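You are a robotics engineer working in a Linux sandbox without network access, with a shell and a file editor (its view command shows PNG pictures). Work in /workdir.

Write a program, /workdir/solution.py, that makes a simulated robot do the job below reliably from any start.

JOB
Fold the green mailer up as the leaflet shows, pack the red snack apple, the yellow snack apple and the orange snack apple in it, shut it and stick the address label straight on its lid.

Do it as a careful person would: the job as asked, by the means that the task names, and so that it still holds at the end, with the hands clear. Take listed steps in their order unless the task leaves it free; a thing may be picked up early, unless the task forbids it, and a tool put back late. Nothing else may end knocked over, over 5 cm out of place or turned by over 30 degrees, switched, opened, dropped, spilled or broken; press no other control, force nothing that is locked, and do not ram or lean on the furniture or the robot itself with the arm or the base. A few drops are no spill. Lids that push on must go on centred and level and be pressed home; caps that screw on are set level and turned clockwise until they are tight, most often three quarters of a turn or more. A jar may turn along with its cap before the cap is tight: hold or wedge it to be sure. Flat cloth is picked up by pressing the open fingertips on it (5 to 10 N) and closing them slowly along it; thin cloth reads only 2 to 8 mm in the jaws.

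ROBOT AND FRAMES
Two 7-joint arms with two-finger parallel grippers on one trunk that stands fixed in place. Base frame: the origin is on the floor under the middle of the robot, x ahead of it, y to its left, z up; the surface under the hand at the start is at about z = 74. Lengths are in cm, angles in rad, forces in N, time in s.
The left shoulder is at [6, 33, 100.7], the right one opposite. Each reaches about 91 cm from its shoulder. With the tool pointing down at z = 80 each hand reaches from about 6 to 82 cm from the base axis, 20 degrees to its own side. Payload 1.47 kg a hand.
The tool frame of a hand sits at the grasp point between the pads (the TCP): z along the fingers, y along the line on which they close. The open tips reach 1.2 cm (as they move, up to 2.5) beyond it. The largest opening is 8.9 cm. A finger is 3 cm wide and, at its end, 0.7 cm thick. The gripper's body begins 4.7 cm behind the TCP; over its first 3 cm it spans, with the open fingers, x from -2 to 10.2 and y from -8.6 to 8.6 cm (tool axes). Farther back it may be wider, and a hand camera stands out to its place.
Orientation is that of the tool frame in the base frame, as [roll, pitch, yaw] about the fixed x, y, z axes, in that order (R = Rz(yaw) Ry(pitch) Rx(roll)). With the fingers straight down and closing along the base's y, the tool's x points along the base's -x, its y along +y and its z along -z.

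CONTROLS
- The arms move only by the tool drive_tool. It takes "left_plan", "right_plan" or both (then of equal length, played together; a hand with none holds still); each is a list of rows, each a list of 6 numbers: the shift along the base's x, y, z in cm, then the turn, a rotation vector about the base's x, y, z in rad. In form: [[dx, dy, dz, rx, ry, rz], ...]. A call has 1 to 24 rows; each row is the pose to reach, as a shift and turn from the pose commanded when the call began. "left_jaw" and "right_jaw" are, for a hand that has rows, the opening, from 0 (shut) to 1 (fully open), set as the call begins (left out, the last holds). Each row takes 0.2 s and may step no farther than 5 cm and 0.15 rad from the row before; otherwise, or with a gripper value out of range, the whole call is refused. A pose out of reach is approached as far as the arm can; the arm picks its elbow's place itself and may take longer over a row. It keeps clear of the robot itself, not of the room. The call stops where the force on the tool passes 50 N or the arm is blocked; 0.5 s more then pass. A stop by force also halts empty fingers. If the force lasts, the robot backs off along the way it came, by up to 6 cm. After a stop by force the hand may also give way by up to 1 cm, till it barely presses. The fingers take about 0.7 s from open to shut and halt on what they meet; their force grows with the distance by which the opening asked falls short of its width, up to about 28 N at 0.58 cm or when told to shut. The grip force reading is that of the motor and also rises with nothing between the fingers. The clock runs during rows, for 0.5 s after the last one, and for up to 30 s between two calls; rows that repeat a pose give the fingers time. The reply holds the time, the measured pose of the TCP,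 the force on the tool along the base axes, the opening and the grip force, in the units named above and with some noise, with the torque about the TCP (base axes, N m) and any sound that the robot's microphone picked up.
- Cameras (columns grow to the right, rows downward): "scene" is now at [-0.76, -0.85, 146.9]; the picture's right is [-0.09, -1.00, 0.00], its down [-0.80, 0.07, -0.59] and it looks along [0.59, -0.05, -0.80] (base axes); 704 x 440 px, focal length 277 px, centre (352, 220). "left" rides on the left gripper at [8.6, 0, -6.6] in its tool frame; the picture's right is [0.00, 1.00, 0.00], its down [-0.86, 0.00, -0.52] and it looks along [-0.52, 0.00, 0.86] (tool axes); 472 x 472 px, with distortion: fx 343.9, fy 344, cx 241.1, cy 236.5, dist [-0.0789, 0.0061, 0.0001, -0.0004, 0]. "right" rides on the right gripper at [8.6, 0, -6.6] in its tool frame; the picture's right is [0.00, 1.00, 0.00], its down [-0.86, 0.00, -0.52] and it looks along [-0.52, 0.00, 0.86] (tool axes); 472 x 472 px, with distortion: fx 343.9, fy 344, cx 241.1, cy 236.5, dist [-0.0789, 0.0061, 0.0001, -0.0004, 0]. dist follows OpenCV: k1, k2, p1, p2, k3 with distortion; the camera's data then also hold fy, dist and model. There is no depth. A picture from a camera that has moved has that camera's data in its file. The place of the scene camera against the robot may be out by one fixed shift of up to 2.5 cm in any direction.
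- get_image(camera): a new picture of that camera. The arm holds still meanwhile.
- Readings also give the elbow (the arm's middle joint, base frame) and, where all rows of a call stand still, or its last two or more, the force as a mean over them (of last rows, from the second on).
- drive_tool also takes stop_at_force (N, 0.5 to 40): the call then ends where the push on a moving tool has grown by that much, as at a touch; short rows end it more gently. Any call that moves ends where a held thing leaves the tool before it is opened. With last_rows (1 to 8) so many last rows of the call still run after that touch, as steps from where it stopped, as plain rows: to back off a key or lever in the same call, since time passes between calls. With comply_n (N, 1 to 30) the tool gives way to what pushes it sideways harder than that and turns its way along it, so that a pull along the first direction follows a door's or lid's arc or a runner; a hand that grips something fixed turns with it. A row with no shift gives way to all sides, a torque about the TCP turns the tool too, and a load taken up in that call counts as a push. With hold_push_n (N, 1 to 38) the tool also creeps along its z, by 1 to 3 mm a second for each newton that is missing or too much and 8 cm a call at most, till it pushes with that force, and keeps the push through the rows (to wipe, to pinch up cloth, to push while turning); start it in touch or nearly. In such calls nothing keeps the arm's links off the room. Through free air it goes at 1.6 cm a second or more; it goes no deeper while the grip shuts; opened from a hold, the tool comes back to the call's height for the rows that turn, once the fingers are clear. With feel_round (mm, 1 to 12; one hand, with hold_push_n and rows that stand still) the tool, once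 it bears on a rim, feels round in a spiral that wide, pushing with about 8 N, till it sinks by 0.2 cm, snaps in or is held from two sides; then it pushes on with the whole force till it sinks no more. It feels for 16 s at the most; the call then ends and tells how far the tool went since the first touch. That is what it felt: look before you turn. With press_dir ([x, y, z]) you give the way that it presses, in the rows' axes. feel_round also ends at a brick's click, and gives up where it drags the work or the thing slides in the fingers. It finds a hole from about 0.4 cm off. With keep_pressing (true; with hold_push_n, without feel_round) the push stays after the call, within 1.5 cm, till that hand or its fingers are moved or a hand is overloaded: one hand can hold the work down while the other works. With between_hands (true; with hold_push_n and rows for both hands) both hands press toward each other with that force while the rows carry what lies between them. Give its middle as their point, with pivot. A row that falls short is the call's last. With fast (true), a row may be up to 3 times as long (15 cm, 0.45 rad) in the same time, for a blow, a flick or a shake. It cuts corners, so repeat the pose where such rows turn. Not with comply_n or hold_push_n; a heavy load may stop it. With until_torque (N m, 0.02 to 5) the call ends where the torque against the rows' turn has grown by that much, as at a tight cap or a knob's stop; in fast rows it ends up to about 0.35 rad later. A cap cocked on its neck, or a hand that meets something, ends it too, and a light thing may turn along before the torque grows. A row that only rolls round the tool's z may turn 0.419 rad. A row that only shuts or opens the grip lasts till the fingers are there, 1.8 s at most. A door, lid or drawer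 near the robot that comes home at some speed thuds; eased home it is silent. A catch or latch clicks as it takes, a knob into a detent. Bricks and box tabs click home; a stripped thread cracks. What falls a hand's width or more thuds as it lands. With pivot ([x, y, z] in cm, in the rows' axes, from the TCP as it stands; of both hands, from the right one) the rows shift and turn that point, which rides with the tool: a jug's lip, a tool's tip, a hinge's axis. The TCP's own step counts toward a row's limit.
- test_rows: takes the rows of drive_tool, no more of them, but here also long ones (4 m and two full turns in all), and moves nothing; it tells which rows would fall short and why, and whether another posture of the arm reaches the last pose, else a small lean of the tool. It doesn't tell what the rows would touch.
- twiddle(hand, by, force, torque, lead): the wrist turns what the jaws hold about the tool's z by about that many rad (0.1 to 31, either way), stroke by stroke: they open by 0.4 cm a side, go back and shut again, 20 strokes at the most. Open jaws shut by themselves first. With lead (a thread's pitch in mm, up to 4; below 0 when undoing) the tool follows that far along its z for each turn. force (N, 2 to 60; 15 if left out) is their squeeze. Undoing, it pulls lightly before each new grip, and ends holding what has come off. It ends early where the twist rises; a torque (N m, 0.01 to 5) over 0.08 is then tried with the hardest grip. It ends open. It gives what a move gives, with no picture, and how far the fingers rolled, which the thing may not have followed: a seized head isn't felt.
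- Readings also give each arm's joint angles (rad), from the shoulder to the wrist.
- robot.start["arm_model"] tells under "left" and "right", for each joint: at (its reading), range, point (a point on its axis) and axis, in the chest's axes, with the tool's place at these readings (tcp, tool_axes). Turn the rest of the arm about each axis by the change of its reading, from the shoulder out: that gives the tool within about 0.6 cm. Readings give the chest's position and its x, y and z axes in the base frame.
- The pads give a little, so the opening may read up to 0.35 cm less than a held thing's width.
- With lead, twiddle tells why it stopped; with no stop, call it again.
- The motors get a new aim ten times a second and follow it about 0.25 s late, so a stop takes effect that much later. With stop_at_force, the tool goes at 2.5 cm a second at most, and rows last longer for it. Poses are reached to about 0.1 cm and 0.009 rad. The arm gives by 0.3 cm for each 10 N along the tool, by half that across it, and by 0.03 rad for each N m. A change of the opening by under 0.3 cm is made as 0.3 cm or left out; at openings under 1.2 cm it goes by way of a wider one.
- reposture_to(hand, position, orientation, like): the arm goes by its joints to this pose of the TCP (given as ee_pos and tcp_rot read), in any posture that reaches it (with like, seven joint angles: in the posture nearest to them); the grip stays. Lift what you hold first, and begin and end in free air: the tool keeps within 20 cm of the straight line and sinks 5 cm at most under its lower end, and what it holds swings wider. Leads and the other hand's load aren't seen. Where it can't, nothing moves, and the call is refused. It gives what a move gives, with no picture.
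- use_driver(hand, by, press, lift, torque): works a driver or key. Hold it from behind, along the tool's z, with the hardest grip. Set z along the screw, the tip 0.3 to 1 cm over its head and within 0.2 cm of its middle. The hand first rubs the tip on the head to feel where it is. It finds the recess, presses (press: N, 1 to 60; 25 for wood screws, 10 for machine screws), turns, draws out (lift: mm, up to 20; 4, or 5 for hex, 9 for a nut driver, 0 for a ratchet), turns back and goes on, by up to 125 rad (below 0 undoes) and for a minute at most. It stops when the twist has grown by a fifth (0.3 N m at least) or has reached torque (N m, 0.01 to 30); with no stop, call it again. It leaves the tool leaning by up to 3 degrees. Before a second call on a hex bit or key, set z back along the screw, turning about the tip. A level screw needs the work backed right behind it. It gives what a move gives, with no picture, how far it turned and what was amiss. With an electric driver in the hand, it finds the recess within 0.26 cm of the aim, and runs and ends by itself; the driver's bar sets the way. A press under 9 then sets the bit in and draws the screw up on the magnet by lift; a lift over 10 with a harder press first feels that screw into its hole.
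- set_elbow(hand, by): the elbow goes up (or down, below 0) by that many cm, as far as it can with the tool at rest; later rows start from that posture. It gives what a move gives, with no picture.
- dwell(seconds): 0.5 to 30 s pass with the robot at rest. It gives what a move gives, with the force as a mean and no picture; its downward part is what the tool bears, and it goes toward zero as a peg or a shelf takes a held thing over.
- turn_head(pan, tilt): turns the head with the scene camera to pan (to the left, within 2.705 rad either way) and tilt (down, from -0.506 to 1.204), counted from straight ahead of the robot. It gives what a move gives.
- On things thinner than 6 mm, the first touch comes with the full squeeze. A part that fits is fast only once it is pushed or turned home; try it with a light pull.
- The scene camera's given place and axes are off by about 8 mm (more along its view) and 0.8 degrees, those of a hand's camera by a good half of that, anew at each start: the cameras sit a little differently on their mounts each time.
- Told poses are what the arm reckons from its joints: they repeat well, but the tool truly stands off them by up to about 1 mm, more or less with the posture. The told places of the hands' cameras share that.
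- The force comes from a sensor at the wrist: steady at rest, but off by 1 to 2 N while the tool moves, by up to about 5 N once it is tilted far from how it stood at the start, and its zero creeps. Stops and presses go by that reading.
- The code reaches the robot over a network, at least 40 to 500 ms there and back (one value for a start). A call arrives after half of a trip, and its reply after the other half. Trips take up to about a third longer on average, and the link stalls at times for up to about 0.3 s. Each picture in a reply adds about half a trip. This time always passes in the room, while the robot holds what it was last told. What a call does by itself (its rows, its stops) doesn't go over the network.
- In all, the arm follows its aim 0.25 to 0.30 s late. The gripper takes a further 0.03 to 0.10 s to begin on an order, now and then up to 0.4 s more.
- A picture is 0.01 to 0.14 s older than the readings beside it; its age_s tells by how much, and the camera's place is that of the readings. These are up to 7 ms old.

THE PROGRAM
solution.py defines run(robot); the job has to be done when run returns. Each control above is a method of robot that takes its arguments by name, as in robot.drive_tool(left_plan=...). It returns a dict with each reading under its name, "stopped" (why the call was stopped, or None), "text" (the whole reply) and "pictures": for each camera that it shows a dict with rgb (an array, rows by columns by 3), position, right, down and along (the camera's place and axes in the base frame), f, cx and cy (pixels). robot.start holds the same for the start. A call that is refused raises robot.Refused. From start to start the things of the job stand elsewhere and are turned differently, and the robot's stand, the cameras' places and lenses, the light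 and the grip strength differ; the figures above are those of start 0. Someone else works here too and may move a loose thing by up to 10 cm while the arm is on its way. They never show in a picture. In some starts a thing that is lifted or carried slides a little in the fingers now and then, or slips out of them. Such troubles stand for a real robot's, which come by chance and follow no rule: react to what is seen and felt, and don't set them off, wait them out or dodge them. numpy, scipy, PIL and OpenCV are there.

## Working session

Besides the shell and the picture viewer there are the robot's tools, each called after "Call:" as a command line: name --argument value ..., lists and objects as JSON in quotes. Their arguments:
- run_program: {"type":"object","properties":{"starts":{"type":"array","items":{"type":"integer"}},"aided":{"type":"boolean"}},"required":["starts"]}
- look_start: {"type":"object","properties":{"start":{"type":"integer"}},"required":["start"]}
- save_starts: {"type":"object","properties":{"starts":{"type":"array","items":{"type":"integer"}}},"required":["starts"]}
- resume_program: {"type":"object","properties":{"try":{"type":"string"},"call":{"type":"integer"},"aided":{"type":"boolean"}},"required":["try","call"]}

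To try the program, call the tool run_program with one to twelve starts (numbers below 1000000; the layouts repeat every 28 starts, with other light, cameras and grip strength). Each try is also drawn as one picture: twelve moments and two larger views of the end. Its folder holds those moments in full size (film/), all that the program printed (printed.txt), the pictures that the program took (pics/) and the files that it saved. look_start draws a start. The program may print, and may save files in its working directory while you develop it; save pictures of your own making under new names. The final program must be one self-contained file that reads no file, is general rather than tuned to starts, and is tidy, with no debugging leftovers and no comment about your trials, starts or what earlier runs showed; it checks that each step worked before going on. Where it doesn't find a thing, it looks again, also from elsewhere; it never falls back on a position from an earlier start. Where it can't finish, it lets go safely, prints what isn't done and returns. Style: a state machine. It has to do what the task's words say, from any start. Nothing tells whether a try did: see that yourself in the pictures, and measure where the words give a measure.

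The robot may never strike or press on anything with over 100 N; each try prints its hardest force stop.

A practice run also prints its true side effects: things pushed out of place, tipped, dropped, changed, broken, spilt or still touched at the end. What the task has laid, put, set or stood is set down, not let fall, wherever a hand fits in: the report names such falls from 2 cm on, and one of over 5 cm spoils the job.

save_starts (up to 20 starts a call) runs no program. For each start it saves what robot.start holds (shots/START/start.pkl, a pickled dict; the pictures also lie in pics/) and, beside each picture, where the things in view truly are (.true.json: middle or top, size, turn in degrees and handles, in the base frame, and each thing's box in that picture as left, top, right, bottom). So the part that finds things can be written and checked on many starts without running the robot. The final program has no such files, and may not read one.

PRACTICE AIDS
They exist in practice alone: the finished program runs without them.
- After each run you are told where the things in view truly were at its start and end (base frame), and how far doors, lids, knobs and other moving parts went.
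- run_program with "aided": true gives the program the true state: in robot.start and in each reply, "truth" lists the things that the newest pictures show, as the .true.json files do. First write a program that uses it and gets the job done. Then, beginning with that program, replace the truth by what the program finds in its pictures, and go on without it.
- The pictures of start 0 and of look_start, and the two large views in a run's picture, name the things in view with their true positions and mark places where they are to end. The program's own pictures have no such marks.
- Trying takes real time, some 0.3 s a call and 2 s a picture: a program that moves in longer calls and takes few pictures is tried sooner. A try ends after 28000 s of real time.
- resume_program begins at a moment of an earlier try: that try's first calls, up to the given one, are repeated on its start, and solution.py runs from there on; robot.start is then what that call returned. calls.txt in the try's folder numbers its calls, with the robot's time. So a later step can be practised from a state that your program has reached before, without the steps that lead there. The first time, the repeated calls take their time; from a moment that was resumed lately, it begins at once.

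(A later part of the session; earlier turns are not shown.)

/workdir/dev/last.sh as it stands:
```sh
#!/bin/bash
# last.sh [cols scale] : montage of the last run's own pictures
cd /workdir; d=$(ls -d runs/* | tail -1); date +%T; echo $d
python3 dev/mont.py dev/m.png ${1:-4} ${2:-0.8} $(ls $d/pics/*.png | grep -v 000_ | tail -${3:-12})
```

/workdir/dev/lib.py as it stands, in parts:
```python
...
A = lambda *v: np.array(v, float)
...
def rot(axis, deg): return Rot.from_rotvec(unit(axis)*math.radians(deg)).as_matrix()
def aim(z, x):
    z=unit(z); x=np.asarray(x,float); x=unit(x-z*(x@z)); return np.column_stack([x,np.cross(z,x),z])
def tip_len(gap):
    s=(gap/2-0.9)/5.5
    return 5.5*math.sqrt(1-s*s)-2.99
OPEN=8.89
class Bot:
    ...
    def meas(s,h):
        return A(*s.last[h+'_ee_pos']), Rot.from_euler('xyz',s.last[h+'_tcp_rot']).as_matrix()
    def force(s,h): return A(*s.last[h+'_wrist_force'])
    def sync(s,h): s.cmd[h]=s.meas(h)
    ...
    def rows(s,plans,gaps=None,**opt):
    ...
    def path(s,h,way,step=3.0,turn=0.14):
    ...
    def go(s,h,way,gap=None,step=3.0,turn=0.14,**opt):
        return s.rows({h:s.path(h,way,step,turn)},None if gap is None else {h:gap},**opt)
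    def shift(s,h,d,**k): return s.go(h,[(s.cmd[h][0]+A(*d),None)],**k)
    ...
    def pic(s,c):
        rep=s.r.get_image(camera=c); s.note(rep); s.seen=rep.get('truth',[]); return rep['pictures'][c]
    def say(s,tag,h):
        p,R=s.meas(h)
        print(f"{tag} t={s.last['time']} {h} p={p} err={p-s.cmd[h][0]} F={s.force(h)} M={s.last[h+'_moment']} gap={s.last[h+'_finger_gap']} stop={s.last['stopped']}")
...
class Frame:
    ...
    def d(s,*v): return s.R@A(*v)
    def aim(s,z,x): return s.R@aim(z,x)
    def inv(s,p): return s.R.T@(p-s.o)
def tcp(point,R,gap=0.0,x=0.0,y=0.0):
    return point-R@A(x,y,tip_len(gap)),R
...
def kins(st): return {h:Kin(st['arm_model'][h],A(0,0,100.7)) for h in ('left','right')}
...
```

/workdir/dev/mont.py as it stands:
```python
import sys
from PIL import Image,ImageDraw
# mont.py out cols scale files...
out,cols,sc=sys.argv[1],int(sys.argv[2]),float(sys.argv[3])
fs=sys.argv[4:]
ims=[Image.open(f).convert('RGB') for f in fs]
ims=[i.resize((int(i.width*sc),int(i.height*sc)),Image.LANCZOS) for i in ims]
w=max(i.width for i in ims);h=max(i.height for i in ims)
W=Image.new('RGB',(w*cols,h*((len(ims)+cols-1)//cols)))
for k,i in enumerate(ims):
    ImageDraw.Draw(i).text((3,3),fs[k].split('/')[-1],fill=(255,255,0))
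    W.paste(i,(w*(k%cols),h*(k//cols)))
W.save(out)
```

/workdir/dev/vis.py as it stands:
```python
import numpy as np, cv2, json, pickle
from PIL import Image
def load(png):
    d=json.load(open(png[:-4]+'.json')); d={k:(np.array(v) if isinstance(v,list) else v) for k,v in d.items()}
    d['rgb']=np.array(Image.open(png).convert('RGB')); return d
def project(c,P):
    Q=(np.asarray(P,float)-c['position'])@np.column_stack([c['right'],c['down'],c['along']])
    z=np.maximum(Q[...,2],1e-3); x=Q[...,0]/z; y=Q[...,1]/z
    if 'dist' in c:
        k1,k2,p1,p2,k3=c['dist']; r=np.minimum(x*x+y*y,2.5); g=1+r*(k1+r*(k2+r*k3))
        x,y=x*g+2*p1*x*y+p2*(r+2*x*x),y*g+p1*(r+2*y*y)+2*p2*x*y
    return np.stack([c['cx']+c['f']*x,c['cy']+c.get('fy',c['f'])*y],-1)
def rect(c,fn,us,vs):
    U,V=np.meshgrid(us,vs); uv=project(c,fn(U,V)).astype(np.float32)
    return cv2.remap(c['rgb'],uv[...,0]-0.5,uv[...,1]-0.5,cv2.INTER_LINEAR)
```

Call:
run_program --starts '[7]' --aided true

```text
start 7: the program crashed; ended at 44 s after 29 calls; force stops 0; side effects: none; picture: runs/017_start7/film.png
truly, at the start (base frame, cm): green mailer middle [48.4, 3.6, 74.1], turned -105.0 degrees; snack apple middle [48.2, -34.5, 76.5], turned -3.0 degrees; green mailer inside top [48.8, 3.5, 74.3], turned -105.0 degrees; snack apple middle [62.7, -37.9, 76.6], turned -105.0 degrees; snack apple middle [61.9, -20.2, 76.6], turned -143.0 degrees; address label middle [60.8, 35.2, 81.5], turned -94.0 degrees; green mailer front wall middle [39.4, 6.0, 74.1], turned to 0.0 degrees (shut 90.0, open 0.0); green mailer left front ear middle [42.8, 18.2, 74.1], turned to -0.0 degrees (shut 90.0, open 0.0); green mailer left outer wall middle [52.0, 16.9, 74.1], turned to -0.0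 degrees (shut 90.0, open 0.0); green mailer back wall middle [57.4, 1.1, 74.1], turned to -0.0 degrees (shut 90.0, open 0.0); green mailer left wall top middle [53.0, 20.5, 74.1], turned to 0.0 degrees (shut 90.0, open 0.0); green mailer left back ear middle [60.6, 13.3, 74.1], turned to 0.0 degrees (shut 90.0, open 0.0); green mailer right inner wall middle [42.8, -17.0, 74.1], turned to 0.0 degrees (shut 90.0, open 0.0); green mailer right front ear middle [36.2, -6.2, 74.1], turned to -0.0 degrees (shut 90.0, open 0.0); green mailer left inner wall middle [54.0, 24.1, 74.1], turned to 0.0 degrees (shut 90.0, open 0.0); green mailer right outer wall middle [44.8, -9.7, 74.1], turned to -0.0 degrees (shut 90.0, open 0.0)
truly, at the end (base frame, cm): green mailer middle [48.9, 4.3, 74.2], turned -106.0 degrees; snack apple middle [48.2, -34.5, 76.5], turned -3.0 degrees; green mailer inside top [49.2, 4.2, 74.3], turned -106.0 degrees; snack apple middle [62.7, -37.9, 76.6], turned -105.0 degrees; snack apple middle [61.9, -20.2, 76.6], turned -143.0 degrees; address label middle [60.8, 35.2, 81.5], turned -94.0 degrees; green mailer left inner wall middle [54.6, 24.8, 74.2], turned to -0.0 degrees (shut 90.0, open 0.0); green mailer left front ear middle [43.4, 19.0, 74.2], turned to 0.1 degrees (shut 90.0, open 0.0); green mailer left wall top middle [53.6, 21.2, 74.2], turned to -0.0 degrees (shut 90.0, open 0.0); green mailer right inner wall middle [43.1, -16.2, 74.4], turned to 3.6 degrees (shut 90.0, open 0.0); label feeder middle [64.1, 34.9, 77.7], turned -94.0 degrees; green mailer left outer wall middle [52.6, 17.6, 74.2], turned to 0.0 degrees (shut 90.0, open 0.0); green mailer right wall top middle [44.1, -12.6, 74.1], turned to -0.0 degrees (shut 90.0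, open 0.0); green mailer right outer wall middle [45.1, -9.0, 74.2], turned to -0.0 degrees (shut 90.0, open 0.0); green mailer right back ear middle [54.3, -10.3, 74.2], turned to 0.2 degrees (shut 90.0, open 0.0); green mailer left back ear middle [61.1, 14.0, 74.2], turned to 0.2 degrees (shut 90.0, open 0.0)
truly, parts that move: green mailer front wall turns from 90 (shut) to 0 (open) degrees: 0 at the start, 0 to 0.2 on the way, 0.1 at the end; green mailer left front ear turns from 90 (shut) to 0 (open) degrees: -0 at the start, -0 to 0.1 on the way, 0.1 at the end; green mailer left outer wall turns from 90 (shut) to 0 (open) degrees: -0 at the start, -0 to 0.1 on the way, 0 at the end; green mailer back wall turns from 90 (shut) to 0 (open) degrees: -0 at the start, -0 to -0 on the way, -0 at the end; green mailer left wall top turns from 90 (shut) to 0 (open) degrees: 0 at the start, 0 to 0 on the way, -0 at the end; green mailer left back ear turns from 90 (shut) to 0 (open) degrees: 0 at the start, 0 to 0.2 on the way, 0.2 at the end; green mailer right inner wall turns from 90 (shut) to 0 (open) degrees: 0 at the start, -0.2 to 17 on the way, 3.6 at the end; green mailer right front ear turns from 90 (shut) to 0 (open) degrees: -0 at the start, -0 to 0.1 on the way, 0.1 at the end
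ot
near out=(6.96,0.07) in=(-1.10,0.33) g=8.07 grip=3.4 F=(1.8,-1.5,7.9) Ma=0.07 None
STOP stopped in row 2 (right hand): the held thing left the tool; the commanded pose is now the measured one
squeeze out=(6.70,0.08) in=(-0.73,0.34) g=7.44 grip=3.6 F=(1.6,-0.2,4.9) Ma=-0.00 stopped in row 2 (right hand): the held thing left the tool; the commanded pose is now the measured one
STOP stopped in row 4 (right hand): the held thing left the tool; the commanded pose is now the measured one
15 out=(6.08,1.50) in=(-1.00,-0.37) g=7.32 grip=0.4 F=(0.2,-0.4,2.2) Ma=-0.03 stopped in row 4 (right hand): the held thing left the tool; the commanded pose is now the measured one
ANG 15 {'M': ([49.0, 4.3, 74.2], -106.0, 0), 'right front ear': 0.1, 'right outer wall': 0.1, 'left front ear': 0.1, 'right inner wall': 3.6, 'right back ear': 0.2}
30 out=(5.43,3.32) in=(-0.74,-0.23) g=7.11 grip=0.0 F=(0.2,-0.9,2.8) Ma=-0.07 None
ANG 30 {'M': ([48.9, 4.3, 74.2], -106.0, 0), 'right front ear': 0.1, 'left front ear': 0.1, 'right inner wall': 3.6, 'right back ear': 0.2}
45 out=(4.24,4.73) in=(-0.56,-0.10) g=6.81 grip=0.1 F=(0.3,-1.0,3.0) Ma=-0.08 None
ANG 45 {'M': ([48.8, 4.3, 74.2], -106.0, 0), 'front wall': 0.1, 'right front ear': 0.1, 'right back ear': 0.2, 'right inner wall': 3.6, 'left front ear': 0.1}
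ANG rel {'M': ([48.9, 4.3, 74.2], -106.0, 0), 'front wall': 0.1, 'right front ear': 0.1, 'left front ear': 0.1, 'right inner wall': 3.6, 'right back ear': 0.2}
Traceback (most recent call last):
  File "solution.py", line 151, in run
    pry(b,'left',F,(0,24.27),(0,1),6.33,A(1,0,0))
    ~~~^^^^^^^^^^^^^^^^^^^^^^^^^^^^^^^^^^^^^^^^^^
  File "solution.py", line 131, in pry
    b.jump(h,*P(-2,g,L+0.4,12))
    ~~~~~~^^^^^^^^^^^^^^^^^^^^^
  File "solution.py", line 30, in jump
    s.last=s.r.reposture_to(hand=h,position=list(map(float,p)),orientation=list(map(float,Rot.from_matrix(R).as_euler('xyz'))),**kw)
           ~~~~~~~~~~~~~~~~^^^^^^^^^^^^^^^^^^^^^^^^^^^^^^^^^^^^^^^^^^^^^^^^^^^^^^^^^^^^^^^^^^^^^^^^^^^^^^^^^^^^^^^^^^^^^^^^^^^^^^^^^
Refused: it found no way there; nothing moved
```

```bash
cd /workdir; cat runs/017_start7/printed.txt | cut -c1-230 | head -30; cat runs/017_start7/calls.txt | cut -c1-160 | head -14
```

```text
touch out=(7.03,0.08) in=(-1.58,0.35) g=8.61 grip=0.1 F=(-0.4,0.0,0.7) Ma=0.05 stopped in row 9 (right hand): the force on the tool changed by as much as was asked; the commanded pose now lies on the row's line, as far along as th
near out=(6.73,0.06) in=(-1.40,0.33) g=8.13 grip=3.6 F=(1.5,2.1,9.6) Ma=0.27 None
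squeeze out=(6.66,0.06) in=(-1.16,0.32) g=7.83 grip=10.5 F=(5.7,5.2,21.6) Ma=0.43 None
15 out=(6.01,2.12) in=(-1.31,0.35) g=7.53 grip=9.2 F=(2.2,0.1,12.2) Ma=-0.45 None
ANG 15 {'M': ([48.5, 3.9, 74.1], -105.0, 0), 'right inner wall': 8.9, 'right wall top': 8.2, 'right outer wall': -0.1}
30 out=(5.29,3.73) in=(-1.08,0.17) g=7.29 grip=7.5 F=(3.3,-0.5,8.5) Ma=-0.24 None
ANG 30 {'M': ([48.6, 4.0, 74.2], -105.0, 0), 'right inner wall': 17.0, 'right wall top': 13.2, 'right outer wall': -0.1}
STOP stopped in row 4 (right hand): the held thing left the tool; the commanded pose is now the measured one
45 out=(4.53,4.32) in=(-0.73,-0.06) g=6.84 grip=0.0 F=(0.7,-0.2,2.4) Ma=-0.01 stopped in row 4 (right hand): the held thing left the tool; the commanded pose is now the measured one
ANG 45 {'M': ([48.5, 4.1, 74.1], -105.0, 0), 'right inner wall': 3.4}
ANG rel {'M': ([48.6, 4.4, 74.2], -105.0, 0), 'right inner wall': 3.4}
touch out=(7.26,0.08) in=(-1.29,0.35) g=8.55 grip=0.3 F=(-0.1,0.0,0.7) Ma=0.03 stopped in row 9 (right hand): the force on the tool changed by as much as was asked; the commanded pose now lies on the row's line, as far along as th
near out=(6.96,0.07) in=(-1.10,0.33) g=8.07 grip=3.4 F=(1.8,-1.5,7.9) Ma=0.07 None
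STOP stopped in row 2 (right hand): the held thing left the tool; the commanded pose is now the measured one
squeeze out=(6.70,0.08) in=(-0.73,0.34) g=7.44 grip=3.6 F=(1.6,-0.2,4.9) Ma=-0.00 stopped in row 2 (right hand): the held thing left the tool; the commanded pose is now the measured one
STOP stopped in row 4 (right hand): the held thing left the tool; the commanded pose is now the measured one
15 out=(6.08,1.50) in=(-1.00,-0.37) g=7.32 grip=0.4 F=(0.2,-0.4,2.2) Ma=-0.03 stopped in row 4 (right hand): the held thing left the tool; the commanded pose is now the measured one
ANG 15 {'M': ([49.0, 4.3, 74.2], -106.0, 0), 'right front ear': 0.1, 'right outer wall': 0.1, 'left front ear': 0.1, 'right inner wall': 3.6, 'right back ear': 0.2}
30 out=(5.43,3.32) in=(-0.74,-0.23) g=7.11 grip=0.0 F=(0.2,-0.9,2.8) Ma=-0.07 None
ANG 30 {'M': ([48.9, 4.3, 74.2], -106.0, 0), 'right front ear': 0.1, 'left front ear': 0.1, 'right inner wall': 3.6, 'right back ear': 0.2}
45 out=(4.24,4.73) in=(-0.56,-0.10) g=6.81 grip=0.1 F=(0.3,-1.0,3.0) Ma=-0.08 None
ANG 45 {'M': ([48.8, 4.3, 74.2], -106.0, 0), 'front wall': 0.1, 'right front ear': 0.1, 'right back ear': 0.2, 'right inner wall': 3.6, 'left front ear': 0.1}
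ANG rel {'M': ([48.9, 4.3, 74.2], -106.0, 0), 'front wall': 0.1, 'right front ear': 0.1, 'left front ear': 0.1, 'right inner wall': 3.6, 'right back ear': 0.2}
Traceback (most recent call last):
  File "solution.py", line 151, in run
    pry(b,'left',F,(0,24.27),(0,1),6.33,A(1,0,0))
1 2.5 s drive_tool
2 6.9 s reposture_to
3 8.5 s drive_tool
4 11.0 s drive_tool
5 11.9 s drive_tool
6 13.1 s drive_tool
7 15.3 s drive_tool
8 15.6 s get_image
9 17.2 s drive_tool
10 17.5 s get_image
11 19.0 s drive_tool
12 19.3 s get_image
13 21.6 s drive_tool
14 21.8 s get_image
```

```bash
cd /workdir; ls runs/017_start7/pics | grep png; dev/last.sh 4 0.9 8
```

```text
000_left.png
000_right.png
000_scene.png
010_right.png
013_right.png
015_right.png
017_right.png
026_right.png
029_right.png
031_right.png
033_right.png
08:22:03
runs/017_start7
```

View /workdir/dev/m.png

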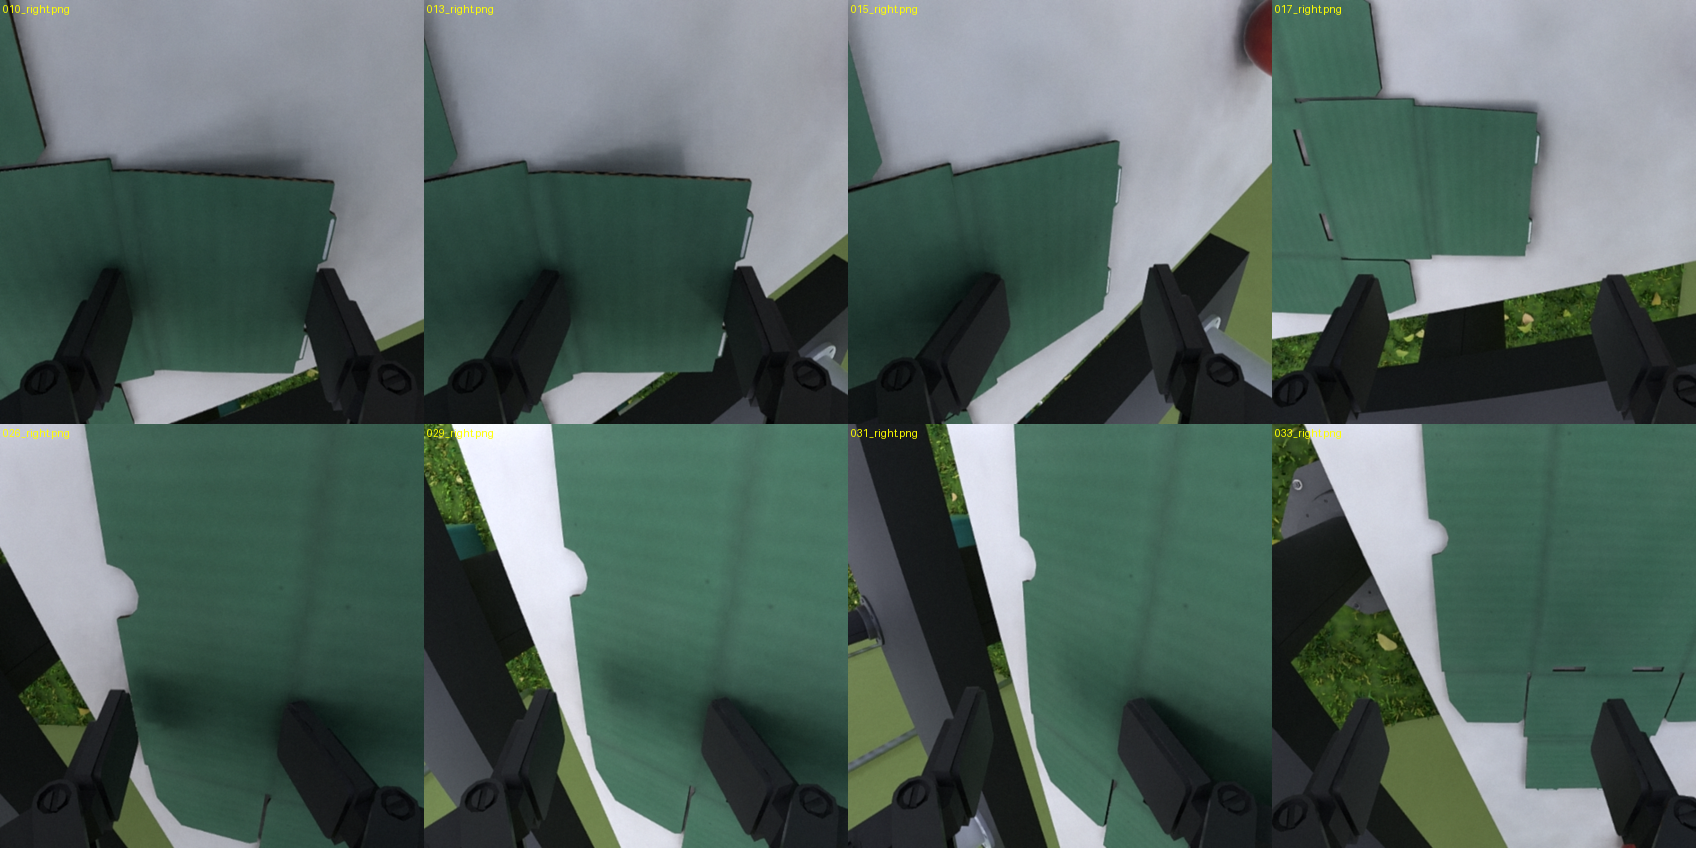

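```bash
cd /workdir
cat > dev/e12.py <<'EOF'
UP=A(0,0,1)
def pose(b,cam):
    b.pic(cam); m=b.truth['green mailer']; print('  M',m['centre'],m['yaw'],'seen' if any(t['name']=='green mailer' for t in b.seen) else 'UNSEEN',{t['name'][13:]:t['now'] for t in b.seen if abs(t.get('now',0))>0.5})
    return Frame(m['centre'][0],m['centre'][1],m['yaw'])
def run(robot):
    b=Bot(robot); b.K=kins(robot.start)
    m=b.truth['green mailer']; F=Frame(m['centre'][0],m['centre'][1],m['yaw']); print(m['centre'],m['yaw'])
    b.go('right',[(A(45,-35,105),None)])
    R=F.aim(-UP,[0,1,0])
    b.go('left',[tcp(F.p(0,5,20),R,OPEN),tcp(F.p(0,5,1.0),R,OPEN)])
    b.shift('left',[0,0,-1.0],step=0.15,stop_at_force=3)
    b.rows({'left':[b.cmd['left']]*4},hold_push_n=6); b.say('press','left')
    b.shift('left',F.d(0,-5,0),step=0.6,hold_push_n=6); b.say('dragY','left'); pose(b,'left'); print(F.d(0,-5,0))
    b.go('left',[(b.cmd['left'][0],rot(UP,15)@b.cmd['left'][1])],turn=0.04,hold_push_n=6); b.say('turn','left'); pose(b,'left')
    b.shift('left',F.d(-4,0,0),step=0.6,hold_push_n=6); b.say('dragX','left'); print(F.d(-4,0,0))
    F=pose(b,'left')
    RL=F.aim([0.5,0,-0.87],[0,1,0])
    b.go('left',[tcp(F.p(0,3,4),R,OPEN)]); b.go('left',[tcp(F.p(2,0,1.2),RL)],gap=0)
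    b.shift('left',[0,0,-1.0],step=0.15,stop_at_force=3)
    def P(x,z,tilt=4):
        R=F.R@rot([0,1,0],tilt)@aim(-UP,[0,1,0])
        return tcp(F.p(x,0,z),R,OPEN,y=OPEN/2*np.sign(R[:,1]@F.d(1,0,0)))
    def where(tag):
        p,R=b.meas('right'); print(tag,F.inv(p+R@A(0,OPEN/2*np.sign(R[:,1]@F.d(1,0,0)),tip_len(OPEN))),'F',F.R.T@b.force('right'),'L',F.R.T@b.force('left'),b.last['stopped'] and b.last['stopped'][:60])
    b.go('right',[P(25.3,15),P(25.3,0.6)])
    b.shift('right',[0,0,-0.8],step=0.1,stop_at_force=2); where('table')
    b.sync('left'); b.shift('left',[0,0,-0.7],step=0.3); where('press')
    b.go('right',[P(24.2,0.0)],step=0.5); where('edge')
    arc=lambda th,r:P(10.33+r*math.cos(math.radians(th)),r*math.sin(math.radians(th)),4-th*0.6)
    b.rows({'right':[arc(t,13.87-0.008*t) for t in (3,7,12,17,22,27,32)]}); where('up')
    pose(b,'right')
    b.shift('right',F.d(2.5,0,0)); 
    pose(b,'right')
EOF
cat dev/lib.py dev/e12.py > solution.py
```

```text
(no output)
```

Call:
run_program --starts '[7,19,27]' --aided true

```text
start 7: the program ran to its end; ended at 40 s after 23 calls; force stops 0; side effects: apple mailer is still touched; picture: runs/018_start7/film.png
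truly, at the start (base frame, cm): green mailer middle [48.4, 3.6, 74.1], turned -105.0 degrees; snack apple middle [48.2, -34.5, 76.5], turned -3.0 degrees; green mailer inside top [48.8, 3.5, 74.3], turned -105.0 degrees; snack apple middle [62.7, -37.9, 76.6], turned -105.0 degrees; snack apple middle [61.9, -20.2, 76.6], turned -143.0 degrees; address label middle [60.8, 35.2, 81.5], turned -94.0 degrees; green mailer front wall middle [39.4, 6.0, 74.1], turned to 0.0 degrees (shut 90.0, open 0.0); green mailer left front ear middle [42.8, 18.2, 74.1], turned to -0.0 degrees (shut 90.0, open 0.0); green mailer left outer wall middle [52.0, 16.9, 74.1], turned to -0.0 degrees (shut 90.0, open 0.0); green mailer back wall middle [57.4, 1.1, 74.1], turned to -0.0 degrees (shut 90.0, open 0.0); green mailer left wall top middle [53.0, 20.5, 74.1], turned to 0.0 degrees (shut 90.0, open 0.0); green mailer left back ear middle [60.6, 13.3, 74.1], turned to 0.0 degrees (shut 90.0, open 0.0); green mailer right inner wall middle [42.8, -17.0, 74.1], turned to 0.0 degrees (shut 90.0, open 0.0); green mailer right front ear middle [36.2, -6.2, 74.1], turned to -0.0 degrees (shut 90.0, open 0.0); green mailer left inner wall middle [54.0, 24.1, 74.1], turned to 0.0 degrees (shut 90.0, open 0.0); green mailer right outer wall middle [44.8, -9.7, 74.1], turned to -0.0 degrees (shut 90.0, open 0.0)
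truly, at the end (base frame, cm): green mailer middle [45.7, 6.2, 74.1], turned -105.0 degrees; snack apple middle [48.2, -34.5, 76.5], turned -3.0 degrees; green mailer inside top [46.1, 6.1, 74.3], turned -105.0 degrees; snack apple middle [62.7, -37.9, 76.6], turned -105.0 degrees; snack apple middle [61.9, -20.2, 76.6], turned -143.0 degrees; address label middle [60.8, 35.2, 81.5], turned -94.0 degrees; green mailer back wall middle [54.7, 3.8, 74.1], turned to 0.0 degrees (shut 90.0, open 0.0); green mailer front wall middle [36.6, 8.6, 74.2], turned to 0.1 degrees (shut 90.0, open 0.0); green mailer right outer wall middle [42.2, -7.2, 74.2], turned to 0.0 degrees (shut 90.0, open 0.0); green mailer left outer wall middle [49.2, 19.6, 74.1], turned to 0.0 degrees (shut 90.0, open 0.0); green mailer right back ear middle [51.4, -8.4, 74.2], turned to 0.0 degrees (shut 90.0, open 0.0); green mailer right front ear middle [33.6, -3.7, 74.2], turned to 0.0 degrees (shut 90.0, open 0.0); green mailer left back ear middle [57.8, 16.1, 74.2], turned to 0.0 degrees (shut 90.0, open 0.0); green mailer left front ear middle [39.9, 20.8, 74.2], turned to 0.0 degrees (shut 90.0, open 0.0); green mailer right wall top middle [41.2, -10.8, 74.2], turned to 0.0 degrees (shut 90.0, open 0.0); green mailer left wall top middle [50.1, 23.2, 74.1], turned to 0.0 degrees (shut 90.0, open 0.0)
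truly, parts that move: green mailer front wall turns from 90 (shut) to 0 (open) degrees: 0 at the start, 0 to 0.1 on the way, 0.1 at the end; green mailer left front ear turns from 90 (shut) to 0 (open) degrees: -0 at the start, -0 to -0 on the way, 0 at the end; green mailer left outer wall turns from 90 (shut) to 0 (open) degrees: -0 at the start, -0 to -0 on the way, 0 at the end; green mailer back wall turns from 90 (shut) to 0 (open) degrees: -0 at the start, -0 to -0 on the way, 0 at the end; green mailer left wall top turns from 90 (shut) to 0 (open) degrees: 0 at the start, 0 to 0 on the way, 0 at the end; green mailer left back ear turns from 90 (shut) to 0 (open) degrees: 0 at the start, 0 to 0 on the way, 0 at the end; green mailer right inner wall turns from 90 (shut) to 0 (open) degrees: 0 at the start, 0 to 0 on the way, 0 at the end; green mailer right front ear turns from 90 (shut) to 0 (open) degrees: -0 at the start, -0 to -0 on the way, 0 at the end
[48.4, 3.6, 74.1] -105.0
press t=12.7 left p=[53.27  2.27 75.54] err=[0. 0. 0.] F=[-2.5  1.5  7.2] M=[0.0, 0.02, 0.01] gap=8.91 stop=None
dragY t=15.3 left p=[48.66  3.51 75.54] err=[0. 0. 0.] F=[ 2.  -1.1  4.4] M=[-0.03, 0.11, 0.02] gap=8.91 stop=None
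  M [45.1, 4.4, 74.1] -105.0 seen {}
[-4.83  1.29  0.  ]
turn t=17.8 left p=[48.44  3.54 75.51] err=[0. 0. 0.] F=[1.  0.8 6. ] M=[0.1, 0.07, -0.11] gap=8.91 stop=None
  M [44.8, 4.3, 74.1] -104.0 seen {}
dragX t=20.3 left p=[49.37  7.33 75.5 ] err=[0. 0. 0.] F=[-1.4 -2.1  5.9] M=[-0.07, 0.0, -0.05] gap=8.91 stop=None
[1.04 3.86 0.  ]
  M [45.6, 6.2, 74.1] -105.0 seen {}
table [31.29  9.53 22.31] F [ 0.05 -0.19  0.3 ] L [ 0.77  0.21 -0.2 ] None
press [31.3   9.51 22.33] F [-0.32  0.02  0.3 ] L [-0.79 -4.77 12.  ] None
edge [30.27  9.68 22.53] F [ 0.03 -0.1   0.2 ] L [-0.84 -4.57 12.4 ] None
up [28.03  9.72 28.26] F [ 0.44 -0.09  0.  ] L [-0.38 -3.62 12.7 ] None
  M [45.7, 6.2, 74.1] -105.0 seen {}
  M [45.7, 6.2, 74.1] -105.0 seen {}

start 19: the program ran to its end; ended at 38 s after 23 calls; force stops 0; side effects: none; picture: runs/018_start19/film.png
truly, at the start (base frame, cm): green mailer middle [57.8, -2.2, 74.1], turned -83.0 degrees; snack apple middle [47.4, -37.1, 76.5], turned -127.0 degrees; green mailer inside top [58.2, -2.2, 74.3], turned -83.0 degrees; snack apple middle [60.3, -39.8, 76.6], turned -105.0 degrees; snack apple middle [67.5, -23.2, 76.6], turned 178.0 degrees; address label middle [56.0, 33.3, 81.5], turned -73.0 degrees; green mailer left front ear middle [47.1, 9.2, 74.1], turned to -0.0 degrees (shut 90.0, open 0.0); green mailer front wall middle [48.5, -3.3, 74.1], turned to 0.0 degrees (shut 90.0, open 0.0); green mailer right front ear middle [50.2, -15.9, 74.1], turned to -0.0 degrees (shut 90.0, open 0.0); green mailer left outer wall middle [56.1, 11.5, 74.1], turned to -0.0 degrees (shut 90.0, open 0.0); green mailer left wall top middle [55.7, 15.3, 74.1], turned to 0.0 degrees (shut 90.0, open 0.0); green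 mailer left inner wall middle [55.2, 19.0, 74.1], turned to 0.0 degrees (shut 90.0, open 0.0); green mailer right inner wall middle [60.4, -23.4, 74.1], turned to 0.0 degrees (shut 90.0, open 0.0); green mailer right wall top middle [59.9, -19.7, 74.1], turned to 0.0 degrees (shut 90.0, open 0.0); green mailer right outer wall middle [59.5, -15.9, 74.1], turned to -0.0 degrees (shut 90.0, open 0.0); green mailer left back ear middle [65.4, 11.4, 74.1], turned to 0.0 degrees (shut 90.0, open 0.0)
truly, at the end (base frame, cm): green mailer middle [57.8, -1.8, 74.2], turned -83.0 degrees; snack apple middle [47.4, -37.1, 76.5], turned -127.0 degrees; green mailer inside top [58.2, -1.8, 74.3], turned -83.0 degrees; snack apple middle [60.3, -39.8, 76.6], turned -105.0 degrees; snack apple middle [67.5, -23.2, 76.6], turned 178.0 degrees; address label middle [56.0, 33.3, 81.5], turned -73.0 degrees; green mailer left front ear middle [47.2, 9.6, 74.2], turned to 0.0 degrees (shut 90.0, open 0.0); green mailer right inner wall middle [60.3, -23.0, 74.2], turned to -0.0 degrees (shut 90.0, open 0.0); green mailer right wall top middle [59.9, -19.3, 74.2], turned to -0.0 degrees (shut 90.0, open 0.0); green mailer right outer wall middle [59.4, -15.5, 74.2], turned to 0.1 degrees (shut 90.0, open 0.0); green mailer front wall middle [48.5, -2.9, 74.1], turned to 0.0 degrees (shut 90.0, open 0.0); green mailer left outer wall middle [56.2, 11.9, 74.2], turned to 0.0 degrees (shut 90.0, open 0.0); green mailer right back ear middle [68.5, -13.3, 74.2], turned to 0.0 degrees (shut 90.0, open 0.0); green mailer right front ear middle [50.2, -15.5, 74.2], turned to 0.0 degrees (shut 90.0, open 0.0); green mailer left wall top middle [55.7, 15.6, 74.2], turned to -0.0 degrees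 (shut 90.0, open 0.0); green mailer left inner wall middle [55.3, 19.3, 74.2], turned to -0.0 degrees (shut 90.0, open 0.0)
truly, parts that move: green mailer left front ear turns from 90 (shut) to 0 (open) degrees: -0 at the start, -0 to -0 on the way, 0 at the end; green mailer front wall turns from 90 (shut) to 0 (open) degrees: 0 at the start, 0 to 0 on the way, 0 at the end; green mailer right front ear turns from 90 (shut) to 0 (open) degrees: -0 at the start, -0 to -0 on the way, 0 at the end; green mailer left outer wall turns from 90 (shut) to 0 (open) degrees: -0 at the start, -0 to -0 on the way, 0 at the end; green mailer left wall top turns from 90 (shut) to 0 (open) degrees: 0 at the start, 0 to 0 on the way, -0 at the end; green mailer left inner wall turns from 90 (shut) to 0 (open) degrees: 0 at the start, 0 to 0 on the way, -0 at the end; green mailer right inner wall turns from 90 (shut) to 0 (open) degrees: 0 at the start, 0 to 0 on the way, -0 at the end; green mailer right wall top turns from 90 (shut) to 0 (open) degrees: 0 at the start, 0 to 0 on the way, -0 at the end
[57.8, -2.2, 74.1] -83.0
press t=11.0 left p=[49.    3.8  86.91] err=[0. 0. 0.] F=[ 0.  -0.1 -0.2] M=[0.01, -0.02, 0.01] gap=8.87 stop=None
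dragY t=13.5 left p=[44.03  3.24 84.59] err=[0. 0. 0.] F=[0.2 0.  0.2] M=[0.01, 0.02, 0.01] gap=8.87 stop=None
  M [57.8, -2.2, 74.1] -83.0 seen {}
[-4.96 -0.61  0.  ]
turn t=15.7 left p=[44.    3.18 82.89] err=[0. 0. 0.] F=[ 0.2 -0.4 -0.3] M=[0.06, 0.03, 0.01] gap=8.87 stop=None
  M [57.8, -2.2, 74.1] -83.0 seen {}
dragX t=18.0 left p=[43.47  7.2  81.02] err=[0. 0. 0.] F=[ 0.  -0.2 -0.2] M=[0.04, -0.01, 0.01] gap=8.87 stop=None
[-0.49  3.97  0.  ]
  M [57.8, -2.2, 74.1] -83.0 seen {}
table [25.27  0.    0.01] F [-0.3   0.04  0.3 ] L [ 0.   0.  -0.1] stopped in row 8 (right hand): the force on the tool changed
press [25.28  0.01  0.01] F [-0.21 -0.07  0.  ] L [-0.22 -0.17  0.4 ] None
edge [24.25  0.01  0.04] F [ 0.2  -0.02  0.  ] L [-0.2   0.02  0.2 ] None
up [21.9  -0.02  7.23] F [-0.29  0.14 -0.5 ] L [-0.27  0.24  0.  ] None
  M [57.8, -1.8, 74.2] -83.0 seen {}
  M [57.8, -1.8, 74.2] -83.0 seen {}

start 27: the program ran to its end; ended at 40 s after 23 calls; force stops 0; side effects: none; picture: runs/018_start27/film.png
truly, at the start (base frame, cm): green mailer middle [55.3, -3.5, 74.1], turned -82.0 degrees; snack apple middle [44.8, -29.6, 76.5], turned -144.0 degrees; green mailer inside top [55.7, -3.4, 74.3], turned -82.0 degrees; snack apple middle [55.2, -37.3, 76.6], turned 132.0 degrees; snack apple middle [67.3, -28.5, 76.6], turned 68.0 degrees; address label middle [61.0, 36.3, 81.5], turned -95.0 degrees; green mailer left front ear middle [44.4, 7.7, 74.1], turned to -0.0 degrees (shut 90.0, open 0.0); green mailer right front ear middle [48.0, -17.3, 74.1], turned to -0.0 degrees (shut 90.0, open 0.0); green mailer left outer wall middle [53.3, 10.2, 74.1], turned to -0.0 degrees (shut 90.0, open 0.0); green mailer front wall middle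 [46.1, -4.8, 74.1], turned to 0.0 degrees (shut 90.0, open 0.0); green mailer left wall top middle [52.8, 13.9, 74.1], turned to 0.0 degrees (shut 90.0, open 0.0); green mailer left inner wall middle [52.2, 17.6, 74.1], turned to 0.0 degrees (shut 90.0, open 0.0); green mailer right wall top middle [57.8, -20.9, 74.1], turned to 0.0 degrees (shut 90.0, open 0.0); green mailer right inner wall middle [58.3, -24.6, 74.1], turned to 0.0 degrees (shut 90.0, open 0.0); green mailer right outer wall middle [57.3, -17.1, 74.1], turned to -0.0 degrees (shut 90.0, open 0.0); green mailer left back ear middle [62.6, 10.4, 74.1], turned to 0.0 degrees (shut 90.0, open 0.0)
truly, at the end (base frame, cm): green mailer middle [55.3, -3.0, 74.1], turned -82.0 degrees; snack apple middle [44.8, -29.6, 76.5], turned -144.0 degrees; green mailer inside top [55.7, -3.0, 74.3], turned -82.0 degrees; snack apple middle [55.2, -37.3, 76.6], turned 132.0 degrees; snack apple middle [67.3, -28.5, 76.6], turned 68.0 degrees; address label middle [61.0, 36.3, 81.5], turned -95.0 degrees; green mailer left front ear middle [44.4, 8.2, 74.2], turned to 0.0 degrees (shut 90.0, open 0.0); green mailer right inner wall middle [58.3, -24.1, 74.2], turned to -0.0 degrees (shut 90.0, open 0.0); green mailer right wall top middle [57.8, -20.5, 74.2], turned to -0.0 degrees (shut 90.0, open 0.0); green mailer right outer wall middle [57.2, -16.7, 74.2], turned to 0.0 degrees (shut 90.0, open 0.0); green mailer front wall middle [46.1, -4.3, 74.1], turned to -0.0 degrees (shut 90.0, open 0.0); green mailer left outer wall middle [53.4, 10.6, 74.2], turned to 0.0 degrees (shut 90.0, open 0.0); green mailer left wall top middle [52.9, 14.4, 74.2], turned to -0.0 degrees (shut 90.0, open 0.0); green mailer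 right front ear middle [47.9, -16.8, 74.1], turned to -0.0 degrees (shut 90.0, open 0.0); green mailer right back ear middle [66.2, -14.3, 74.2], turned to 0.0 degrees (shut 90.0, open 0.0); green mailer left inner wall middle [52.3, 18.1, 74.2], turned to -0.0 degrees (shut 90.0, open 0.0)
truly, parts that move: green mailer left front ear turns from 90 (shut) to 0 (open) degrees: -0 at the start, -0 to -0 on the way, 0 at the end; green mailer right front ear turns from 90 (shut) to 0 (open) degrees: -0 at the start, -0 to -0 on the way, -0 at the end; green mailer left outer wall turns from 90 (shut) to 0 (open) degrees: -0 at the start, -0 to -0 on the way, 0 at the end; green mailer front wall turns from 90 (shut) to 0 (open) degrees: 0 at the start, 0 to 0 on the way, -0 at the end; green mailer left wall top turns from 90 (shut) to 0 (open) degrees: 0 at the start, 0 to 0 on the way, -0 at the end; green mailer left inner wall turns from 90 (shut) to 0 (open) degrees: 0 at the start, 0 to 0 on the way, -0 at the end; green mailer right wall top turns from 90 (shut) to 0 (open) degrees: 0 at the start, 0 to 0 on the way, -0 at the end; green mailer right inner wall turns from 90 (shut) to 0 (open) degrees: 0 at the start, 0 to 0 on the way, -0 at the end
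[55.3, -3.5, 74.1] -82.0
press t=12.1 left p=[48.07  3.43 86.44] err=[0. 0. 0.] F=[ 0.   0.2 -0.2] M=[-0.02, -0.01, 0.0] gap=8.87 stop=None
dragY t=14.6 left p=[43.1   2.72 84.11] err=[0. 0. 0.] F=[ 0.   0.1 -0.1] M=[0.0, 0.0, 0.0] gap=8.87 stop=None
  M [55.3, -3.5, 74.1] -82.0 seen {}
[-4.95 -0.7   0.  ]
turn t=16.9 left p=[43.13  2.72 82.33] err=[0. 0. 0.] F=[-0.1  0.2 -0.2] M=[-0.03, -0.01, -0.01] gap=8.87 stop=None
  M [55.3, -3.5, 74.1] -82.0 seen {}
dragX t=19.2 left p=[42.52  6.68 80.52] err=[0. 0. 0.] F=[-0.3 -0.1 -0.1] M=[0.03, -0.03, -0.01] gap=8.87 stop=None
[-0.56  3.96  0.  ]
  M [55.3, -3.5, 74.1] -82.0 seen {}
table [25.34  0.01  0.04] F [-0.21 -0.07  0.3 ] L [-0.11 -0.09  0.  ] stopped in row 8 (right hand): the force on the tool changed
press [25.35  0.01  0.04] F [ 0.26 -0.34  0.3 ] L [-0.09  0.11 -0.2 ] None
edge [24.14  0.02  0.04] F [ 0.55 -0.38  0.5 ] L [-0.01 -0.1  -0.1 ] None
up [21.88 -0.03  7.2 ] F [ 0.18 -0.13 -0.2 ] L [0. 0. 0.] None
  M [55.3, -3.0, 74.1] -82.0 seen {}
  M [55.3, -3.0, 74.1] -82.0 seen {}
```

```bash
cd /workdir; for d in $(ls -d runs/* | tail -3); do echo $d; cat $d/printed.txt | cut -c1-200; done
```

```text
runs/018_start19
[57.8, -2.2, 74.1] -83.0
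press t=11.0 left p=[49.    3.8  86.91] err=[0. 0. 0.] F=[ 0.  -0.1 -0.2] M=[0.01, -0.02, 0.01] gap=8.87 stop=None
dragY t=13.5 left p=[44.03  3.24 84.59] err=[0. 0. 0.] F=[0.2 0.  0.2] M=[0.01, 0.02, 0.01] gap=8.87 stop=None
  M [57.8, -2.2, 74.1] -83.0 seen {}
[-4.96 -0.61  0.  ]
turn t=15.7 left p=[44.    3.18 82.89] err=[0. 0. 0.] F=[ 0.2 -0.4 -0.3] M=[0.06, 0.03, 0.01] gap=8.87 stop=None
  M [57.8, -2.2, 74.1] -83.0 seen {}
dragX t=18.0 left p=[43.47  7.2  81.02] err=[0. 0. 0.] F=[ 0.  -0.2 -0.2] M=[0.04, -0.01, 0.01] gap=8.87 stop=None
[-0.49  3.97  0.  ]
  M [57.8, -2.2, 74.1] -83.0 seen {}
table [25.27  0.    0.01] F [-0.3   0.04  0.3 ] L [ 0.   0.  -0.1] stopped in row 8 (right hand): the force on the tool changed
press [25.28  0.01  0.01] F [-0.21 -0.07  0.  ] L [-0.22 -0.17  0.4 ] None
edge [24.25  0.01  0.04] F [ 0.2  -0.02  0.  ] L [-0.2   0.02  0.2 ] None
up [21.9  -0.02  7.23] F [-0.29  0.14 -0.5 ] L [-0.27  0.24  0.  ] None
  M [57.8, -1.8, 74.2] -83.0 seen {}
  M [57.8, -1.8, 74.2] -83.0 seen {}
runs/018_start27
[55.3, -3.5, 74.1] -82.0
press t=12.1 left p=[48.07  3.43 86.44] err=[0. 0. 0.] F=[ 0.   0.2 -0.2] M=[-0.02, -0.01, 0.0] gap=8.87 stop=None
dragY t=14.6 left p=[43.1   2.72 84.11] err=[0. 0. 0.] F=[ 0.   0.1 -0.1] M=[0.0, 0.0, 0.0] gap=8.87 stop=None
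  M [55.3, -3.5, 74.1] -82.0 seen {}
[-4.95 -0.7   0.  ]
turn t=16.9 left p=[43.13  2.72 82.33] err=[0. 0. 0.] F=[-0.1  0.2 -0.2] M=[-0.03, -0.01, -0.01] gap=8.87 stop=None
  M [55.3, -3.5, 74.1] -82.0 seen {}
dragX t=19.2 left p=[42.52  6.68 80.52] err=[0. 0. 0.] F=[-0.3 -0.1 -0.1] M=[0.03, -0.03, -0.01] gap=8.87 stop=None
[-0.56  3.96  0.  ]
  M [55.3, -3.5, 74.1] -82.0 seen {}
table [25.34  0.01  0.04] F [-0.21 -0.07  0.3 ] L [-0.11 -0.09  0.  ] stopped in row 8 (right hand): the force on the tool changed
press [25.35  0.01  0.04] F [ 0.26 -0.34  0.3 ] L [-0.09  0.11 -0.2 ] None
edge [24.14  0.02  0.04] F [ 0.55 -0.38  0.5 ] L [-0.01 -0.1  -0.1 ] None
up [21.88 -0.03  7.2 ] F [ 0.18 -0.13 -0.2 ] L [0. 0. 0.] None
  M [55.3, -3.0, 74.1] -82.0 seen {}
  M [55.3, -3.0, 74.1] -82.0 seen {}
runs/018_start7
[48.4, 3.6, 74.1] -105.0
press t=12.7 left p=[53.27  2.27 75.54] err=[0. 0. 0.] F=[-2.5  1.5  7.2] M=[0.0, 0.02, 0.01] gap=8.91 stop=None
dragY t=15.3 left p=[48.66  3.51 75.54] err=[0. 0. 0.] F=[ 2.  -1.1  4.4] M=[-0.03, 0.11, 0.02] gap=8.91 stop=None
  M [45.1, 4.4, 74.1] -105.0 seen {}
[-4.83  1.29  0.  ]
turn t=17.8 left p=[48.44  3.54 75.51] err=[0. 0. 0.] F=[1.  0.8 6. ] M=[0.1, 0.07, -0.11] gap=8.91 stop=None
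  M [44.8, 4.3, 74.1] -104.0 seen {}
dragX t=20.3 left p=[49.37  7.33 75.5 ] err=[0. 0. 0.] F=[-1.4 -2.1  5.9] M=[-0.07, 0.0, -0.05] gap=8.91 stop=None
[1.04 3.86 0.  ]
  M [45.6, 6.2, 74.1] -105.0 seen {}
table [31.29  9.53 22.31] F [ 0.05 -0.19  0.3 ] L [ 0.77  0.21 -0.2 ] None
press [31.3   9.51 22.33] F [-0.32  0.02  0.3 ] L [-0.79 -4.77 12.  ] None
edge [30.27  9.68 22.53] F [ 0.03 -0.1   0.2 ] L [-0.84 -4.57 12.4 ] None
up [28.03  9.72 28.26] F [ 0.44 -0.09  0.  ] L [-0.38 -3.62 12.7 ] None
  M [45.7, 6.2, 74.1] -105.0 seen {}
  M [45.7, 6.2, 74.1] -105.0 seen {}
```

```bash
cd /workdir
cat > dev/top.py <<'EOF'
import sys,json; sys.path.insert(0,'dev')
from vis import *
import math
half=[(0,-12.8),(13.1,-12.4),(15.5,-10.9),(15.5,-5.95),(17.9,-5.95),(24.6,-5.25),(24.6,5.25),(17.9,5.95),(15.5,5.95),(15.5,10.9),(13.1,12.4),(9.2,12.8),(15.2,17.7),(15.2,21.5),(9.2,23.6),(8.7,30.6),(0,30.6)]
out=np.array(half+[(-x,y) for x,y in half[::-1]])
ims=[]
S=2
for s in range(28):
    c=load(f'shots/{s}/pics/000_scene.png')
    im=rect(c,lambda U,V:np.stack([V,U,U*0+74],-1),np.arange(90,-90,-1/S),np.arange(120,15,-1/S)).copy()
    px=lambda x,y:(int((90-y)*S),int((120-x)*S))
    T=[]
    for k in ('scene','left','right'): T+=json.load(open(f'shots/{s}/pics/000_{k}.true.json'))['things']
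    for t in T:
        x,y,_=t['centre']; a=math.radians(t['yaw']); R=np.array([[math.cos(a),-math.sin(a)],[math.sin(a),math.cos(a)]])
        if t['name']=='green mailer': cv2.polylines(im,[np.array([px(*(R@p+[x,y])) for p in out])],True,(0,255,0),1)
        if t['name']=='snack apple': cv2.circle(im,px(x,y),int(2.7*S),(255,0,0),1)
        if t['name']=='address label': cv2.polylines(im,[np.array([px(*(R@p+[x,y])) for p in np.array([(-6,-2.5),(6,-2.5),(6,9),(-6,9)])])],True,(255,0,255),1)
    cv2.drawMarker(im,px(50,0),(255,255,0),0,8)
    cv2.putText(im,str(s),(3,14),0,0.5,(255,0,0),2); ims.append(im)
ims+=[ims[0]*0]*2
Image.fromarray(np.vstack([np.hstack(ims[i:i+5]) for i in range(0,30,5)])).save('dev/m.png')
EOF
python3 dev/top.py
```

```text
Traceback (most recent call last):
  File "/workdir/dev/top.py", line 15, in <module>
    x,y,_=t['centre']; a=math.radians(t['yaw']); R=np.array([[math.cos(a),-math.sin(a)],[math.sin(a),math.cos(a)]])
          ~^^^^^^^^^^
KeyError: 'centre'
```

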